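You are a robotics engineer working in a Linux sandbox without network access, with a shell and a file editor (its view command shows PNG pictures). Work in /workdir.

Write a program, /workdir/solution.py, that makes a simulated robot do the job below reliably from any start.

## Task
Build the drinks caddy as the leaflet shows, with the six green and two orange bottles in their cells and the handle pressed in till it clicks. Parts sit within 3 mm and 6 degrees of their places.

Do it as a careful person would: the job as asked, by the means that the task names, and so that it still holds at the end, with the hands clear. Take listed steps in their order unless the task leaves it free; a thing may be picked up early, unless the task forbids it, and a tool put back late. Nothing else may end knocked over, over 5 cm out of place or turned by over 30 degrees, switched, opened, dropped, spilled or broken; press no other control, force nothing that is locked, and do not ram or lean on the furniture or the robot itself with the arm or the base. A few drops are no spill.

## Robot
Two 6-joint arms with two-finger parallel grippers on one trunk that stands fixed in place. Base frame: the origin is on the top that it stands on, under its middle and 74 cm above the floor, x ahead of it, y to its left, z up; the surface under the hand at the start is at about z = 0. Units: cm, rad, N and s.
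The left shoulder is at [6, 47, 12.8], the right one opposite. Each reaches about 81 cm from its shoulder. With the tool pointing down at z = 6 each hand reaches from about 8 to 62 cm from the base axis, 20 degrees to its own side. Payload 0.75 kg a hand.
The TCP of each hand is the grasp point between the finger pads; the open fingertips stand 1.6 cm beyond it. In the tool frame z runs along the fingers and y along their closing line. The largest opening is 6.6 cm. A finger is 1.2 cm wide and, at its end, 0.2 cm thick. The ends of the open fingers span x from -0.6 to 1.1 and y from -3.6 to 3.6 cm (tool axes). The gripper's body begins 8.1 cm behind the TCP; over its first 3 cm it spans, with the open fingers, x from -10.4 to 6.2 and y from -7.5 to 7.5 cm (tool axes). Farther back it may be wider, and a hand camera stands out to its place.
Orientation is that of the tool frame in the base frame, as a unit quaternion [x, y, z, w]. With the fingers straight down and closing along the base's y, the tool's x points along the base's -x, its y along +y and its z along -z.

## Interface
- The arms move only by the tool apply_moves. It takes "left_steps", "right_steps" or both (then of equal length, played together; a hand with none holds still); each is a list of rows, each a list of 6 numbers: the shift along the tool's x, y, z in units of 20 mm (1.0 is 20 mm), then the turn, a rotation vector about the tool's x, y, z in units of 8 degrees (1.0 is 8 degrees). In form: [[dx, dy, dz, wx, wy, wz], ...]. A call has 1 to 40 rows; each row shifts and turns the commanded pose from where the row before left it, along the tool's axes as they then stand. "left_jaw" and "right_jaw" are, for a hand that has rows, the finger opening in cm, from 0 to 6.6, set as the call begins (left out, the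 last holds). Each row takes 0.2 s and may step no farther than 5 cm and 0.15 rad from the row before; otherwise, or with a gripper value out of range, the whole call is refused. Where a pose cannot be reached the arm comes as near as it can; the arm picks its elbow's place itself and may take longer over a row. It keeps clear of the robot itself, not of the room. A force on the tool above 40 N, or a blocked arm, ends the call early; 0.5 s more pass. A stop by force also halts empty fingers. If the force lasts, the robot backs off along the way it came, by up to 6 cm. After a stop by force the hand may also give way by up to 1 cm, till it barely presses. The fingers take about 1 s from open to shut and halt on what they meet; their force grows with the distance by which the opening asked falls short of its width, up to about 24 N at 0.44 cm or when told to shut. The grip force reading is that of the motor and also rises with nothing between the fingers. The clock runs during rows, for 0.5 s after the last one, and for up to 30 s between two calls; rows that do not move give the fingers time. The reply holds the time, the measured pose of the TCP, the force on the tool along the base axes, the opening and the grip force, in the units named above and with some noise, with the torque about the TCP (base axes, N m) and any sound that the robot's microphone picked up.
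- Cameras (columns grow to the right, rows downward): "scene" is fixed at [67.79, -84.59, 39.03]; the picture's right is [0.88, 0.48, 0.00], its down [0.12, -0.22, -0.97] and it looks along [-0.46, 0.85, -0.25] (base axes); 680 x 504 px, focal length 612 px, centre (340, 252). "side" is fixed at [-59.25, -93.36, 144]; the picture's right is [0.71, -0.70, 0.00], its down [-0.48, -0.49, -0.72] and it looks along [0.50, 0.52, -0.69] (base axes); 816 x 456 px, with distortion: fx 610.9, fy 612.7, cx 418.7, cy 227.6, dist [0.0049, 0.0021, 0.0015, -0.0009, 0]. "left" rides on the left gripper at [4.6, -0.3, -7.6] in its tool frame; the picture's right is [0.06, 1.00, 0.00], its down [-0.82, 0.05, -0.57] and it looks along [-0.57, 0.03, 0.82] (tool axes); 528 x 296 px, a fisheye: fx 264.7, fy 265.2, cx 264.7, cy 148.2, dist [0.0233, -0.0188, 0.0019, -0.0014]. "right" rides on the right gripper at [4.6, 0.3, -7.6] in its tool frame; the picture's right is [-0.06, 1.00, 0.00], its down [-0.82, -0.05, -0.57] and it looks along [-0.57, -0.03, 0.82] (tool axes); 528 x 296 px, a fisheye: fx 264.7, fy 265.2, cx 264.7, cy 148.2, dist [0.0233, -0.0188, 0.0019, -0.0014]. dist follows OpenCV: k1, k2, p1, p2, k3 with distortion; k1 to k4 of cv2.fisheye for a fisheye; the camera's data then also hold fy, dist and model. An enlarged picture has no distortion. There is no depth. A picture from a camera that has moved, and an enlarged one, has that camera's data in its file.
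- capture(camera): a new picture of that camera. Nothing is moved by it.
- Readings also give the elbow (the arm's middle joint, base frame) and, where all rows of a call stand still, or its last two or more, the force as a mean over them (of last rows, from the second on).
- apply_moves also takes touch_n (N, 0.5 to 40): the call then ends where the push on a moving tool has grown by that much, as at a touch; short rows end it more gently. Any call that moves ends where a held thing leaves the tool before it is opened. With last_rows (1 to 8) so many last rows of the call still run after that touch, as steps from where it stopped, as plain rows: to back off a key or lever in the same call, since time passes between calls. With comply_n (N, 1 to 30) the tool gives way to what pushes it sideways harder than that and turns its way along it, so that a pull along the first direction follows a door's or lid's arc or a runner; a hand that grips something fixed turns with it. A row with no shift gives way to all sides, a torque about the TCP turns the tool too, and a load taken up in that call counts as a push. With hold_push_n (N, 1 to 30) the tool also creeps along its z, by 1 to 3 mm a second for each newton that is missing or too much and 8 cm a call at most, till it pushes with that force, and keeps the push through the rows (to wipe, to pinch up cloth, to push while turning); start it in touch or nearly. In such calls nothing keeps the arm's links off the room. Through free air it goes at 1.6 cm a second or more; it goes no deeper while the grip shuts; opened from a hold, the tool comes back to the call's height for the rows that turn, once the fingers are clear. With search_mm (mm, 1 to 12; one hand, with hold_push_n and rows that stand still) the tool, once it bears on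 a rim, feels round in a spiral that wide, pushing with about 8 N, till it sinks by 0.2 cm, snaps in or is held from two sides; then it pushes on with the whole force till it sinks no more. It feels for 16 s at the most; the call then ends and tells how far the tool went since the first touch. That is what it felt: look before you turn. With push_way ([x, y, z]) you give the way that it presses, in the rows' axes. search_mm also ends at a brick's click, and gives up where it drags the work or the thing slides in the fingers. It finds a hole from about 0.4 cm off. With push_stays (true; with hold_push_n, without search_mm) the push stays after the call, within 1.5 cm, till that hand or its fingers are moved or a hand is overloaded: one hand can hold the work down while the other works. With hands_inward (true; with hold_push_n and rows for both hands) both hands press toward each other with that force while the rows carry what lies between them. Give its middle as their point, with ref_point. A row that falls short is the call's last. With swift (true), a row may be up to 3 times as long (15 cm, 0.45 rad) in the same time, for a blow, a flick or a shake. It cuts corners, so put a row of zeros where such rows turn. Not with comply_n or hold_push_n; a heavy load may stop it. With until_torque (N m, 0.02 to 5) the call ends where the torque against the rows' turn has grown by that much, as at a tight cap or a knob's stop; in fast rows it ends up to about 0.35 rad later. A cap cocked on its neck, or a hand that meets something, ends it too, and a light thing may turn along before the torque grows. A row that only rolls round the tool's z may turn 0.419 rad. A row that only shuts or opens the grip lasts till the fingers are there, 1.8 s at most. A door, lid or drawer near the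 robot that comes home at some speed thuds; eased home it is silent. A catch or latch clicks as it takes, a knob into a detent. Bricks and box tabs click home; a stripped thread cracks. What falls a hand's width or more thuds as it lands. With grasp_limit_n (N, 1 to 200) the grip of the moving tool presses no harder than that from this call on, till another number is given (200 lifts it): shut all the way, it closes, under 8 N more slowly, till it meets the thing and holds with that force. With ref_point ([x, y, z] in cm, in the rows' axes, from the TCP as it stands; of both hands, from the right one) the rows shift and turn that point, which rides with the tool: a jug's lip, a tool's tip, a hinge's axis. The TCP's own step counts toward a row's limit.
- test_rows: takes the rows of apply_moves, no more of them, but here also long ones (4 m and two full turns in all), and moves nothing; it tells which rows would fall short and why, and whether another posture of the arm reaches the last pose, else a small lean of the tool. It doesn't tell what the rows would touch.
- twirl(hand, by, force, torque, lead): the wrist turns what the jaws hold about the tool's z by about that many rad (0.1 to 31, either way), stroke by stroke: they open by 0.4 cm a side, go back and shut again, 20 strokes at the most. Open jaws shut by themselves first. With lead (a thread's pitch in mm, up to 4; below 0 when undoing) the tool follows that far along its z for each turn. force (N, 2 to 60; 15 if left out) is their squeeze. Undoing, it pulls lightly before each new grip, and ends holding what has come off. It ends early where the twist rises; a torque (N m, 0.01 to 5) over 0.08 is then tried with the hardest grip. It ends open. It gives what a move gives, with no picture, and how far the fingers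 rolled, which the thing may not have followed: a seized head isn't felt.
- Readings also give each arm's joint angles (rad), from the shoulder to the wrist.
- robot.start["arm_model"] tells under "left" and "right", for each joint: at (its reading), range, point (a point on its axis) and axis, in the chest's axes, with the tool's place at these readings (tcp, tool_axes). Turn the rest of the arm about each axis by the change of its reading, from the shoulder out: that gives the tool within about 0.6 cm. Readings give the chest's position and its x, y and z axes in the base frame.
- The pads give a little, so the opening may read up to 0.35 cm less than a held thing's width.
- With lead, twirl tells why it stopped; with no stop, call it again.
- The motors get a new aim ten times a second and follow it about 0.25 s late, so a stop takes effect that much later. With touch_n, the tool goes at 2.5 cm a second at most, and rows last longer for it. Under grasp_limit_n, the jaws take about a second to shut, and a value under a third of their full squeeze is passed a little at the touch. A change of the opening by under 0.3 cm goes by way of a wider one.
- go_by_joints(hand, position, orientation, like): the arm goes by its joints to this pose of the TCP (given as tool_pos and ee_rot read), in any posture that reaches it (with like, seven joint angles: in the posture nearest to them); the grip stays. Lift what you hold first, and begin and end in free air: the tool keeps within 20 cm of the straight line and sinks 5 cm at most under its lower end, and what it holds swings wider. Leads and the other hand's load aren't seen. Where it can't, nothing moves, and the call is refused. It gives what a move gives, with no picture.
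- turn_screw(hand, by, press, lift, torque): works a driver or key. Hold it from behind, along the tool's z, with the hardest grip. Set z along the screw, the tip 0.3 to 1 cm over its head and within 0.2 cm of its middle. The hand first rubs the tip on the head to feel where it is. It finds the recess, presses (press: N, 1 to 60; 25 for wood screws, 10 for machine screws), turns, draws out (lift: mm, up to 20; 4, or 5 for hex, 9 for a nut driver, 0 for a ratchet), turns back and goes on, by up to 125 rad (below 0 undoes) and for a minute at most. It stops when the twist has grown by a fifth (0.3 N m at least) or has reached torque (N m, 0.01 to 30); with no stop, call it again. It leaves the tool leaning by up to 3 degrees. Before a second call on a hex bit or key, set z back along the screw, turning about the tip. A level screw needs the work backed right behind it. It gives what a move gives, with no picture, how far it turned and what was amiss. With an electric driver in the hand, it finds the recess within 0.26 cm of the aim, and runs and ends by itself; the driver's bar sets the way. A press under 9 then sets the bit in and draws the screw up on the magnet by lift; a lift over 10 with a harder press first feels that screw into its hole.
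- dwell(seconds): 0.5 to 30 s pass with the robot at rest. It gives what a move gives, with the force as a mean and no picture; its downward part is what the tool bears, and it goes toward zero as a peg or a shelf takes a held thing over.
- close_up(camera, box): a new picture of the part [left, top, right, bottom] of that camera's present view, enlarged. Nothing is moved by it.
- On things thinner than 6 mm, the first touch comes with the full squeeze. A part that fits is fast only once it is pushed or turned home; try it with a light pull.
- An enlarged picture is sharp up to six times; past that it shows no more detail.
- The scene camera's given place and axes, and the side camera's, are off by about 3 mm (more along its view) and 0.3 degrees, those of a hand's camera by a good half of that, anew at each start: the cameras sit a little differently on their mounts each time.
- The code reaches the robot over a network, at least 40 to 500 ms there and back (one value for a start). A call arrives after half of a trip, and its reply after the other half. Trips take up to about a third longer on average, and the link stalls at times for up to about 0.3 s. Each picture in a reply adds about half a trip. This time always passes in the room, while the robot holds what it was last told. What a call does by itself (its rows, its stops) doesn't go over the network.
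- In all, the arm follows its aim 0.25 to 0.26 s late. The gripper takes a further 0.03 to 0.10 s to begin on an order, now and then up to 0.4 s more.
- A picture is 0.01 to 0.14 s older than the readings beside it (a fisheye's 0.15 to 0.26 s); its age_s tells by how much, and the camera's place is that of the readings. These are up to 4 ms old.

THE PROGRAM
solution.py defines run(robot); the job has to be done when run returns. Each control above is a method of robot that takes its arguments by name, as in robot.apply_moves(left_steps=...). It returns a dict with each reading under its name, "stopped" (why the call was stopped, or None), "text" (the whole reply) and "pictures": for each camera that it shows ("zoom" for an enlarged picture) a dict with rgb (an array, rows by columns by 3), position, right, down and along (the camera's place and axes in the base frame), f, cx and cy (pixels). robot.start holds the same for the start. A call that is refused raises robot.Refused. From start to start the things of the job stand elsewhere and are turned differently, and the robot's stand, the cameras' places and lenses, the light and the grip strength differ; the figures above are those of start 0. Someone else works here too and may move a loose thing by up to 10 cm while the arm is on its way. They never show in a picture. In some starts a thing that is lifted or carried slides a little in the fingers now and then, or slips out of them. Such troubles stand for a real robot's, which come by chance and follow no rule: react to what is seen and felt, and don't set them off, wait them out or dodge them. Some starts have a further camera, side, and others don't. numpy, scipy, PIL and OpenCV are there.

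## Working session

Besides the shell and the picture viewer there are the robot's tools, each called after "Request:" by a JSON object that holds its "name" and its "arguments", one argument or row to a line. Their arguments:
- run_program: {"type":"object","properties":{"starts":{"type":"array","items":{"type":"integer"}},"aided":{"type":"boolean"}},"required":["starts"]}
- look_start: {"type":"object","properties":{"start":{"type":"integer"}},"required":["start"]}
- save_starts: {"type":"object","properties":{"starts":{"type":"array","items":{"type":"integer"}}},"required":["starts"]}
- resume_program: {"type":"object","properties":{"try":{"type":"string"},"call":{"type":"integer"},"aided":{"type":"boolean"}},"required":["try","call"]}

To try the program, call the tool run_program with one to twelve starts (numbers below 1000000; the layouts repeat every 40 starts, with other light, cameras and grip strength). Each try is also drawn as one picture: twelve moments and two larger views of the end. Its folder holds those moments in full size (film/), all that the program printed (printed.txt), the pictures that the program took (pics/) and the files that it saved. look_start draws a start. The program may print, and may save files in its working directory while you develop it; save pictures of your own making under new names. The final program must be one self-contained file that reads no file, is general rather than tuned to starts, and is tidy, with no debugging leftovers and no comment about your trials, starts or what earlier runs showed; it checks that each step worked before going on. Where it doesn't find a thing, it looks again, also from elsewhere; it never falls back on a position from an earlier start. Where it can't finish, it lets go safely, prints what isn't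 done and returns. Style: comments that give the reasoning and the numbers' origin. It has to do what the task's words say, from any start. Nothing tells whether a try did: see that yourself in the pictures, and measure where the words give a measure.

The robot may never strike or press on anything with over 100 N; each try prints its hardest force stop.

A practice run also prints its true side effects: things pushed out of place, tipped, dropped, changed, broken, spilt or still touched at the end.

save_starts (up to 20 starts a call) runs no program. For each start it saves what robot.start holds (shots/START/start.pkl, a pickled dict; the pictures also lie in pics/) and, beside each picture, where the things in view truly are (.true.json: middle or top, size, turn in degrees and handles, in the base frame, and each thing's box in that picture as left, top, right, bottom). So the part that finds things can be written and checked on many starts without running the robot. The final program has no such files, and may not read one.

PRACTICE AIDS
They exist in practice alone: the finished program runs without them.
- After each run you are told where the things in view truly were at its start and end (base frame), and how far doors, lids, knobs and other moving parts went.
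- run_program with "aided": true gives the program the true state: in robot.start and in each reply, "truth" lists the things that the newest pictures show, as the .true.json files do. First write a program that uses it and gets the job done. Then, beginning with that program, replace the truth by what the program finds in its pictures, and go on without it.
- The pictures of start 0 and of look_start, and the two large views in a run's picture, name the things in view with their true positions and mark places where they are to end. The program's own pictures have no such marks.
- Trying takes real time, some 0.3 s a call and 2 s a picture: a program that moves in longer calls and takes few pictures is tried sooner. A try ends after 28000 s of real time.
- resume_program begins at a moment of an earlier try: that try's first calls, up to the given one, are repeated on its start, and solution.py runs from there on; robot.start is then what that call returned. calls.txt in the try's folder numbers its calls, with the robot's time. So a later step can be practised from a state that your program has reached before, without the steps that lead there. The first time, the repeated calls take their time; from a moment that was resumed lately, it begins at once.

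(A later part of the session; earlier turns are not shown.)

Request:
{"name": "run_program", "arguments": {
  "starts": [0,9,10],
  "aided": true
}}

```text
start 0: the program ran to its end; ended at 280 s after 208 calls; force stops 0; side effects: none; picture: runs/006_start0/film.png
truly, at the start (base frame, cm): drinks caddy middle [30.8, 13.7, 3.5], turned 104.0 degrees; long divider middle [51.1, 46.9, 4.3], turned -89.0 degrees; short divider middle [33.1, 46.4, 4.3], turned -89.0 degrees; short divider middle [39.1, 46.6, 4.3], turned -89.0 degrees; short divider middle [45.1, 46.7, 4.3], turned -89.0 degrees; lime soda bottle middle [37.6, -11.5, 7.6], turned -11.0 degrees; lime soda bottle middle [29.2, -8.4, 7.6], turned 173.0 degrees; lime soda bottle middle [11.7, -6.9, 7.6], turned 118.0 degrees; orange soda bottle middle [55.5, -18.8, 7.6], turned -140.0 degrees; lime soda bottle middle [15.2, -23.4, 7.6], turned 94.0 degrees; lime soda bottle middle [18.4, -35.0, 7.6], turned 159.0 degrees; lime soda bottle middle [36.4, -22.3, 7.6], turned -81.0 degrees; orange soda bottle middle [35.7, -35.9, 7.6], turned 58.0 degrees; caddy handle middle [52.8, 9.1, 11.2], turned -80.0 degrees; handle holder middle [52.8, 9.1, 2.0], turned -80.0 degrees; divider holder middle [42.1, 46.7, 1.3], turned -89.0 degrees
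truly, at the end (base frame, cm): drinks caddy middle [30.8, 13.7, 3.5], turned 104.0 degrees; long divider middle [51.1, 46.9, 4.3], turned -89.0 degrees; short divider middle [33.1, 46.4, 4.3], turned -89.0 degrees; short divider middle [39.1, 46.6, 4.3], turned -89.0 degrees; short divider middle [45.1, 46.7, 4.3], turned -89.0 degrees; lime soda bottle middle [37.6, -11.5, 7.6], turned -11.0 degrees; lime soda bottle middle [29.2, -8.4, 7.6], turned 173.0 degrees; lime soda bottle middle [11.7, -6.9, 7.6], turned 118.0 degrees; orange soda bottle middle [55.5, -18.8, 7.6], turned -140.0 degrees; lime soda bottle middle [15.2, -23.4, 7.6], turned 94.0 degrees; lime soda bottle middle [18.4, -35.0, 7.6], turned 159.0 degrees; lime soda bottle middle [36.4, -22.3, 7.6], turned -81.0 degrees; orange soda bottle middle [35.7, -35.9, 7.6], turned 58.0 degrees; caddy handle middle [52.8, 9.1, 11.2], turned -80.0 degrees; divider holder middle [42.1, 46.7, 1.3], turned -89.0 degrees
4  0.02  2.46] None [3.2, 0.1, 2.6] 127.3
left go [21.53 32.19 24.21] err [-1.92 -1.98 -2.1 ] [-2.85  0.06  2.66] None [-3.3, 0.8, -2.9] 130.0
right go [18.52  7.42 25.37] err [-0.11  0.09 -0.75] [-0.96 -0.5   0.23] None [1.7, 8.7, 2.6] 162.5
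right go [18.52  7.42 25.37] err [-0.14 -0.44 -0.06] [-0.22 -0.36 -0.01] None [-1.9, -8.3, -3.9] 164.9
right go [25.47  3.8  22.23] err [-0.99 -0.8  -1.91] [1.6  1.05 2.72] None [4.0, 10.6, 3.2] 194.0
right go [25.47  3.8  22.23] err [-0.68 -1.59 -1.1 ] [1.9  0.85 2.71] None [-3.3, -9.3, -3.4] 196.7
right go [29.62  6.42 21.57] err [-1.47 -0.8  -1.66] [1.61 1.17 2.93] None [1.8, 10.2, 1.3] 225.1
right go [29.62  6.42 21.57] err [-1.54 -1.38 -1.01] [1.82 1.07 3.06] None [-1.5, -9.0, -2.4] 227.4
right go [14.08  9.7  23.75] err [-1.09 -1.36 -1.34] [1.3  0.49 2.91] None [0.1, 9.7, 2.4] 255.6
right go [14.08  9.7  23.75] err [-1.1  -1.89 -0.71] [2.1  0.5  2.98] None [-0.5, -8.2, -3.5] 257.9
left go [28.1 42.  30. ] err [-2.47 -1.65 -2.42] [-3.33  0.06  2.54] None [-1.6, -0.1, -1.2] 263.5
left go [28.2 42.  30. ] err [-2.5  -1.62 -2.48] [-3.31  0.29  2.54] None [-2.9, -0.3, -2.4] 264.4
left go [28.3 42.  30. ] err [-2.56 -1.6  -2.5 ] [-3.31  0.29  2.54] None [-2.3, 0.7, -2.0] 265.2
left go [28.4 42.  30. ] err [-2.51 -1.64 -2.54] [-3.3   0.4   2.54] None [-2.9, -0.3, -3.5] 266.1
left go [28.5 42.  30. ] err [-2.53 -1.61 -2.58] [-3.18  0.51  2.55] None [-3.2, -0.7, -2.3] 266.9
left go [28.6 42.  30. ] err [-2.48 -1.57 -2.58] [-3.18  0.51  2.55] None [-3.3, -0.6, -2.9] 267.8
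left go [28.5 42.  30. ] err [-2.36 -1.58 -2.55] [-3.29  0.52  2.66] None [-2.2, 0.2, -2.4] 268.6
left go [28.4 42.  30. ] err [-2.26 -1.58 -2.54] [-3.3   0.4   2.66] None [0.5, -1.2, -0.9] 269.5
left go [28.3 42.  30. ] err [-2.21 -1.56 -2.53] [-3.17  0.62  2.66] None [0.4, -0.6, -1.4] 270.4
left go [28.2 42.  30. ] err [-2.16 -1.56 -2.49] [-3.18  0.51  2.66] None [1.3, -0.6, -1.2] 271.2
left go [28.1 42.  30. ] err [-2.06 -1.56 -2.48] [-3.18  0.51  2.66] None [1.4, -0.9, 0.6] 272.1
left go [28. 42. 30.] err [-2.05 -1.54 -2.35] [-3.32  0.18  2.66] None [2.6, 0.5, 1.4] 273.0
left go [27.9 42.  30. ] err [-1.96 -1.54 -2.35] [-3.32  0.18  2.66] None [2.7, 0.2, 0.7] 273.8
left go [27.8 42.  30. ] err [-1.9  -1.54 -2.34] [-3.32  0.18  2.78] None [3.4, -0.2, 1.7] 274.7
left go [27.8 42.  30. ] err [-1.97 -1.53 -2.32] [-3.32  0.18  2.78] None [2.2, -0.9, 1.6] 277.6
left go [27.8 42.  30. ] err [-2.   -1.54 -2.33] [-3.32  0.18  2.66] None [3.1, 0.4, 1.2] 280.4

start 9: the program ran to its end; ended at 257 s after 208 calls; force stops 0; side effects: none; picture: runs/006_start9/film.png
truly, at the start (base frame, cm): drinks caddy middle [21.8, 8.7, 3.5], turned 92.0 degrees; long divider middle [39.7, 36.9, 4.3], turned -81.0 degrees; short divider middle [21.9, 34.2, 4.3], turned -81.0 degrees; short divider middle [27.8, 35.1, 4.3], turned -81.0 degrees; short divider middle [33.7, 36.0, 4.3], turned -81.0 degrees; lime soda bottle middle [21.6, -17.5, 7.6], turned 32.0 degrees; lime soda bottle middle [47.9, -32.4, 7.6], turned 177.0 degrees; lime soda bottle middle [16.1, -30.7, 7.6], turned -158.0 degrees; orange soda bottle middle [60.5, -9.5, 7.6], turned -173.0 degrees; lime soda bottle middle [12.6, -13.2, 7.6], turned -102.0 degrees; lime soda bottle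 middle [32.0, -17.2, 7.6], turned 35.0 degrees; lime soda bottle middle [18.3, -59.7, 7.6], turned 176.0 degrees; orange soda bottle middle [32.5, -34.3, 7.6], turned 138.0 degrees; caddy handle middle [44.6, -1.1, 11.2], turned -92.0 degrees; handle holder middle [44.6, -1.1, 2.0], turned -92.0 degrees; divider holder middle [30.8, 35.6, 1.3], turned -81.0 degrees
truly, at the end (base frame, cm): drinks caddy middle [21.8, 8.7, 3.5], turned 92.0 degrees; long divider middle [39.7, 36.9, 4.3], turned -81.0 degrees; short divider middle [21.9, 34.2, 4.3], turned -81.0 degrees; short divider middle [27.8, 35.1, 4.3], turned -81.0 degrees; short divider middle [33.7, 36.0, 4.3], turned -81.0 degrees; lime soda bottle middle [21.6, -17.5, 7.6], turned 32.0 degrees; lime soda bottle middle [47.9, -32.4, 7.6], turned 177.0 degrees; lime soda bottle middle [16.1, -30.7, 7.6], turned -158.0 degrees; orange soda bottle middle [60.5, -9.5, 7.6], turned -173.0 degrees; lime soda bottle middle [12.6, -13.2, 7.6], turned -102.0 degrees; lime soda bottle middle [32.0, -17.2, 7.6], turned 35.0 degrees; lime soda bottle middle [18.3, -59.7, 7.6], turned 176.0 degrees; orange soda bottle middle [32.5, -34.3, 7.6], turned 138.0 degrees; caddy handle middle [44.6, -1.1, 11.2], turned -92.0 degrees; divider holder middle [30.8, 35.6, 1.3], turned -81.0 degrees; caddy leaflet middle [54.6, 43.1, 13.3], turned -91.0 degrees
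one [-1.0, 7.8, -3.0] 123.9
left go [14.89  4.5  27.37] err [ 0.04 -0.21 -4.95] [ 0.92 -0.4   0.48] None [1.8, -8.8, 3.8] 126.3
right go [18.27 -4.54 23.5 ] err [-0.17  0.28 -0.57] [-0.85 -0.42  0.15] None [0.7, 6.4, 1.5] 155.8
right go [18.27 -4.54 23.5 ] err [ 0.12 -0.24 -0.18] [-0.46 -0.34  0.35] None [-1.8, -5.9, -3.1] 158.2
right go [26.7   0.65 21.24] err [ 0.03  0.24 -0.91] [-1.36  0.02  0.1 ] None [6.1, 12.8, 3.5] 180.9
right go [26.7   0.65 21.24] err [ 0.18 -0.17  0.05] [-0.44 -0.24  0.12] None [-3.9, -8.3, -4.1] 183.3
right go [20.4  -8.12 20.34] err [-0.1   0.08 -0.34] [-0.86 -0.35 -0.25] None [1.3, 6.3, 1.4] 211.9
right go [20.4  -8.12 20.34] err [ 0.14 -0.38 -0.1 ] [-0.35 -0.42 -0.04] None [-1.5, -5.2, -2.4] 214.0
right go [18.99  2.63 20.51] err [ 0.24 -0.06 -1.15] [-0.96 -0.22 -0.43] None [2.1, 9.9, 2.1] 234.5
right go [18.99  2.63 20.51] err [-0.44 -0.34 -0.33] [-0.37 -0.31  0.86] None [-2.6, -8.1, -3.1] 236.9
left go [28.1 42.  30. ] err [-0.43  0.18 -4.54] [-1.26  0.11  0.36] None [-1.5, -0.3, -1.4] 241.8
left go [28.2 42.  30. ] err [-0.49  0.17 -4.59] [-1.25  0.22  0.36] None [-1.6, 0.2, -1.1] 242.5
left go [28.3 42.  30. ] err [-0.5   0.17 -4.71] [-1.24  0.34  0.36] None [-3.2, 0.3, -2.1] 243.3
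left go [28.4 42.  30. ] err [-0.55  0.22 -4.74] [-1.23  0.45  0.24] None [-3.2, -0.3, -2.7] 244.1
left go [28.5 42.  30. ] err [-0.53  0.17 -4.71] [-1.23  0.45  0.24] None [-3.4, 0.7, -1.8] 244.8
left go [28.6 42.  30. ] err [-0.52  0.16 -4.64] [-1.24  0.34  0.24] None [-3.1, 0.4, -1.4] 245.6
left go [28.5 42.  30. ] err [-0.39  0.21 -4.66] [-1.23  0.45  0.24] None [-1.9, -0.7, -2.7] 246.4
left go [28.4 42.  30. ] err [-0.28  0.21 -4.65] [-1.24  0.34  0.24] None [0.5, 0.0, -1.1] 247.1
left go [28.3 42.  30. ] err [-0.18  0.21 -4.64] [-1.24  0.34  0.24] None [0.5, -0.4, -0.7] 247.9
left go [28.2 42.  30. ] err [-0.08  0.21 -4.64] [-1.24  0.34  0.24] None [1.7, -0.5, -1.4] 248.7
left go [28.1 42.  30. ] err [-0.04  0.22 -4.61] [-1.24  0.34  0.24] None [3.5, -0.8, 0.6] 249.4
left go [28. 42. 30.] err [-0.03  0.26 -4.55] [-1.26  0.11  0.24] None [4.0, -0.5, 1.2] 250.2
left go [27.9 42.  30. ] err [ 0.03  0.19 -4.53] [-1.26  0.11  0.24] None [4.4, 0.0, 1.8] 251.0
left go [27.8 42.  30. ] err [-0.05  0.25 -4.57] [-1.26  0.11  0.24] None [4.2, -0.1, 2.0] 251.8
left go [27.8 42.  30. ] err [-0.09  0.25 -4.59] [-1.13  0.21  0.24] None [4.3, 0.0, 0.7] 254.5
left go [27.8 42.  30. ] err [-0.11  0.25 -4.59] [-1.13  0.21  0.13] None [2.6, -0.3, 0.7] 257.3

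start 10: the program ran to its end; ended at 276 s after 208 calls; force stops 0; side effects: none; picture: runs/006_start10/film.png
truly, at the start (base frame, cm): drinks caddy middle [23.7, 7.1, 3.5], turned -16.0 degrees; long divider middle [53.6, 36.3, 4.3], turned -88.0 degrees; short divider middle [35.6, 35.7, 4.3], turned -88.0 degrees; short divider middle [41.6, 35.9, 4.3], turned -88.0 degrees; short divider middle [47.6, 36.1, 4.3], turned -88.0 degrees; lime soda bottle middle [55.1, -40.3, 7.6], turned -166.0 degrees; lime soda bottle middle [38.9, -12.6, 7.6], turned -94.0 degrees; lime soda bottle middle [62.9, -20.7, 7.6], turned 80.0 degrees; orange soda bottle middle [33.6, -28.0, 7.6], turned 73.0 degrees; lime soda bottle middle [41.2, -46.8, 7.6], turned -93.0 degrees; lime soda bottle middle [26.3, -12.7, 7.6], turned 47.0 degrees; lime soda bottle middle [54.4, -21.7, 7.6], turned -7.0 degrees; orange soda bottle middle [27.3, -39.8, 7.6], turned 13.0 degrees; caddy handle middle [51.0, 3.4, 11.2], turned -87.0 degrees; divider holder middle [44.6, 36.0, 1.3], turned -88.0 degrees; handle holder middle [51.0, 3.4, 2.0], turned -87.0 degrees
truly, at the end (base frame, cm): drinks caddy middle [23.7, 7.1, 3.5], turned -16.0 degrees; long divider middle [53.6, 36.3, 4.3], turned -88.0 degrees; short divider middle [35.6, 35.7, 4.3], turned -88.0 degrees; short divider middle [41.6, 35.9, 4.3], turned -88.0 degrees; short divider middle [47.6, 36.1, 4.3], turned -88.0 degrees; lime soda bottle middle [55.1, -40.3, 7.6], turned -166.0 degrees; lime soda bottle middle [38.9, -12.6, 7.6], turned -94.0 degrees; lime soda bottle middle [62.9, -20.7, 7.6], turned 80.0 degrees; orange soda bottle middle [33.6, -28.0, 7.6], turned 73.0 degrees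; lime soda bottle middle [41.2, -46.8, 7.6], turned -93.0 degrees; lime soda bottle middle [26.3, -12.7, 7.6], turned 47.0 degrees; lime soda bottle middle [54.4, -21.7, 7.6], turned -7.0 degrees; orange soda bottle middle [27.3, -39.8, 7.6], turned 13.0 degrees; caddy handle middle [51.0, 3.4, 11.2], turned -87.0 degrees; divider holder middle [44.6, 36.0, 1.3], turned -88.0 degrees; caddy leaflet middle [67.5, 43.9, 13.3], turned -89.0 degrees
0.1 ] None [-0.1, 0.4, 2.0] 130.8
left go [16.77 14.67 22.79] err [ 0.08 -0.19 -1.1 ] [ 1.63 -0.68  0.1 ] None [1.0, -5.0, 0.8] 133.3
right go [19.38  1.19 21.82] err [-0.05 -0.22 -1.28] [-0.56 -0.3   0.13] None [3.9, 10.0, 2.9] 162.8
right go [19.38  1.19 21.82] err [-0.55 -0.48 -0.5 ] [ 0.44 -0.55  1.26] None [-2.0, -6.4, -1.8] 165.3
right go [21.26  0.5  20.11] err [-0.45 -0.56 -1.78] [0.94 0.08 0.95] None [3.2, 10.8, 2.2] 191.2
right go [21.26  0.5  20.11] err [-0.62 -0.83 -1.04] [1.51 0.08 1.85] None [-2.0, -8.5, -3.3] 194.1
right go [ 16.77 -13.81  20.86] err [ 0.04 -0.92 -1.6 ] [1.75 0.09 1.23] None [3.8, 2.9, 1.7] 219.4
right go [ 16.77 -13.81  20.86] err [-0.59 -1.14 -1.7 ] [2.15 0.16 1.85] None [-2.6, -2.3, -1.3] 222.3
right go [ 17.47 -18.35  25.23] err [-0.19 -0.8  -1.66] [ 2.14 -0.14  1.31] None [0.0, 4.2, 2.7] 250.8
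right go [ 17.47 -18.35  25.23] err [-0.3  -1.4  -2.03] [ 1.86 -0.04  1.67] None [-1.0, -3.3, -2.5] 253.7
left go [28.1 42.  30. ] err [-0.08 -0.05 -0.07] [ 0.88 -0.42  0.02] None [-1.0, -1.1, 0.3] 258.7
left go [28.2 42.  30. ] err [-0.18 -0.04 -0.07] [ 0.88 -0.42  0.02] None [-1.2, -0.1, -0.4] 259.6
left go [28.3 42.  30. ] err [-0.2  -0.03 -0.16] [ 0.9  -0.19  0.02] None [-1.8, -1.5, -1.4] 260.5
left go [28.4 42.  30. ] err [-0.23 -0.03 -0.22] [ 0.9  -0.19  0.02] None [-2.6, -0.9, -2.6] 261.4
left go [28.5 42.  30. ] err [-0.15  0.01 -0.24] [ 0.91 -0.08  0.02] None [-2.2, -0.4, -2.9] 262.4
left go [28.6 42.  30. ] err [-0.2   0.05 -0.27] [0.7  0.05 0.13] None [-3.7, 0.5, -3.0] 263.3
left go [28.5 42.  30. ] err [-0.1   0.05 -0.26] [ 0.69 -0.06  0.13] None [-2.0, -0.6, -2.3] 264.2
left go [28.4 42.  30. ] err [-0.02  0.06 -0.26] [0.7  0.05 0.13] None [1.0, 1.0, -2.5] 265.1
left go [28.3 42.  30. ] err [ 0.08  0.06 -0.25] [0.7  0.05 0.13] None [0.8, 0.5, -0.7] 265.9
left go [28.2 42.  30. ] err [ 0.16  0.06 -0.23] [ 0.69 -0.06  0.13] None [2.4, -1.0, 1.4] 266.8
left go [28.1 42.  30. ] err [ 0.19  0.08 -0.17] [ 0.56 -0.16  0.02] None [2.7, -1.0, 1.8] 267.7
left go [28. 42. 30.] err [ 0.25  0.09 -0.14] [ 0.55 -0.28  0.02] None [5.0, -0.8, 2.8] 268.6
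left go [27.9 42.  30. ] err [ 0.23  0.1  -0.09] [ 0.55 -0.28  0.02] None [3.5, -0.4, 2.1] 269.5
left go [27.8 42.  30. ] err [ 0.23  0.13 -0.13] [ 0.55 -0.28  0.02] None [2.8, -0.6, 2.6] 270.4
left go [27.8 42.  30. ] err [ 0.2   0.12 -0.15] [ 0.56 -0.16  0.02] None [2.3, -0.1, 2.9] 273.3
left go [27.8 42.  30. ] err [ 0.18  0.12 -0.17] [ 0.56 -0.16  0.02] None [2.5, -0.1, 2.0] 276.2
```

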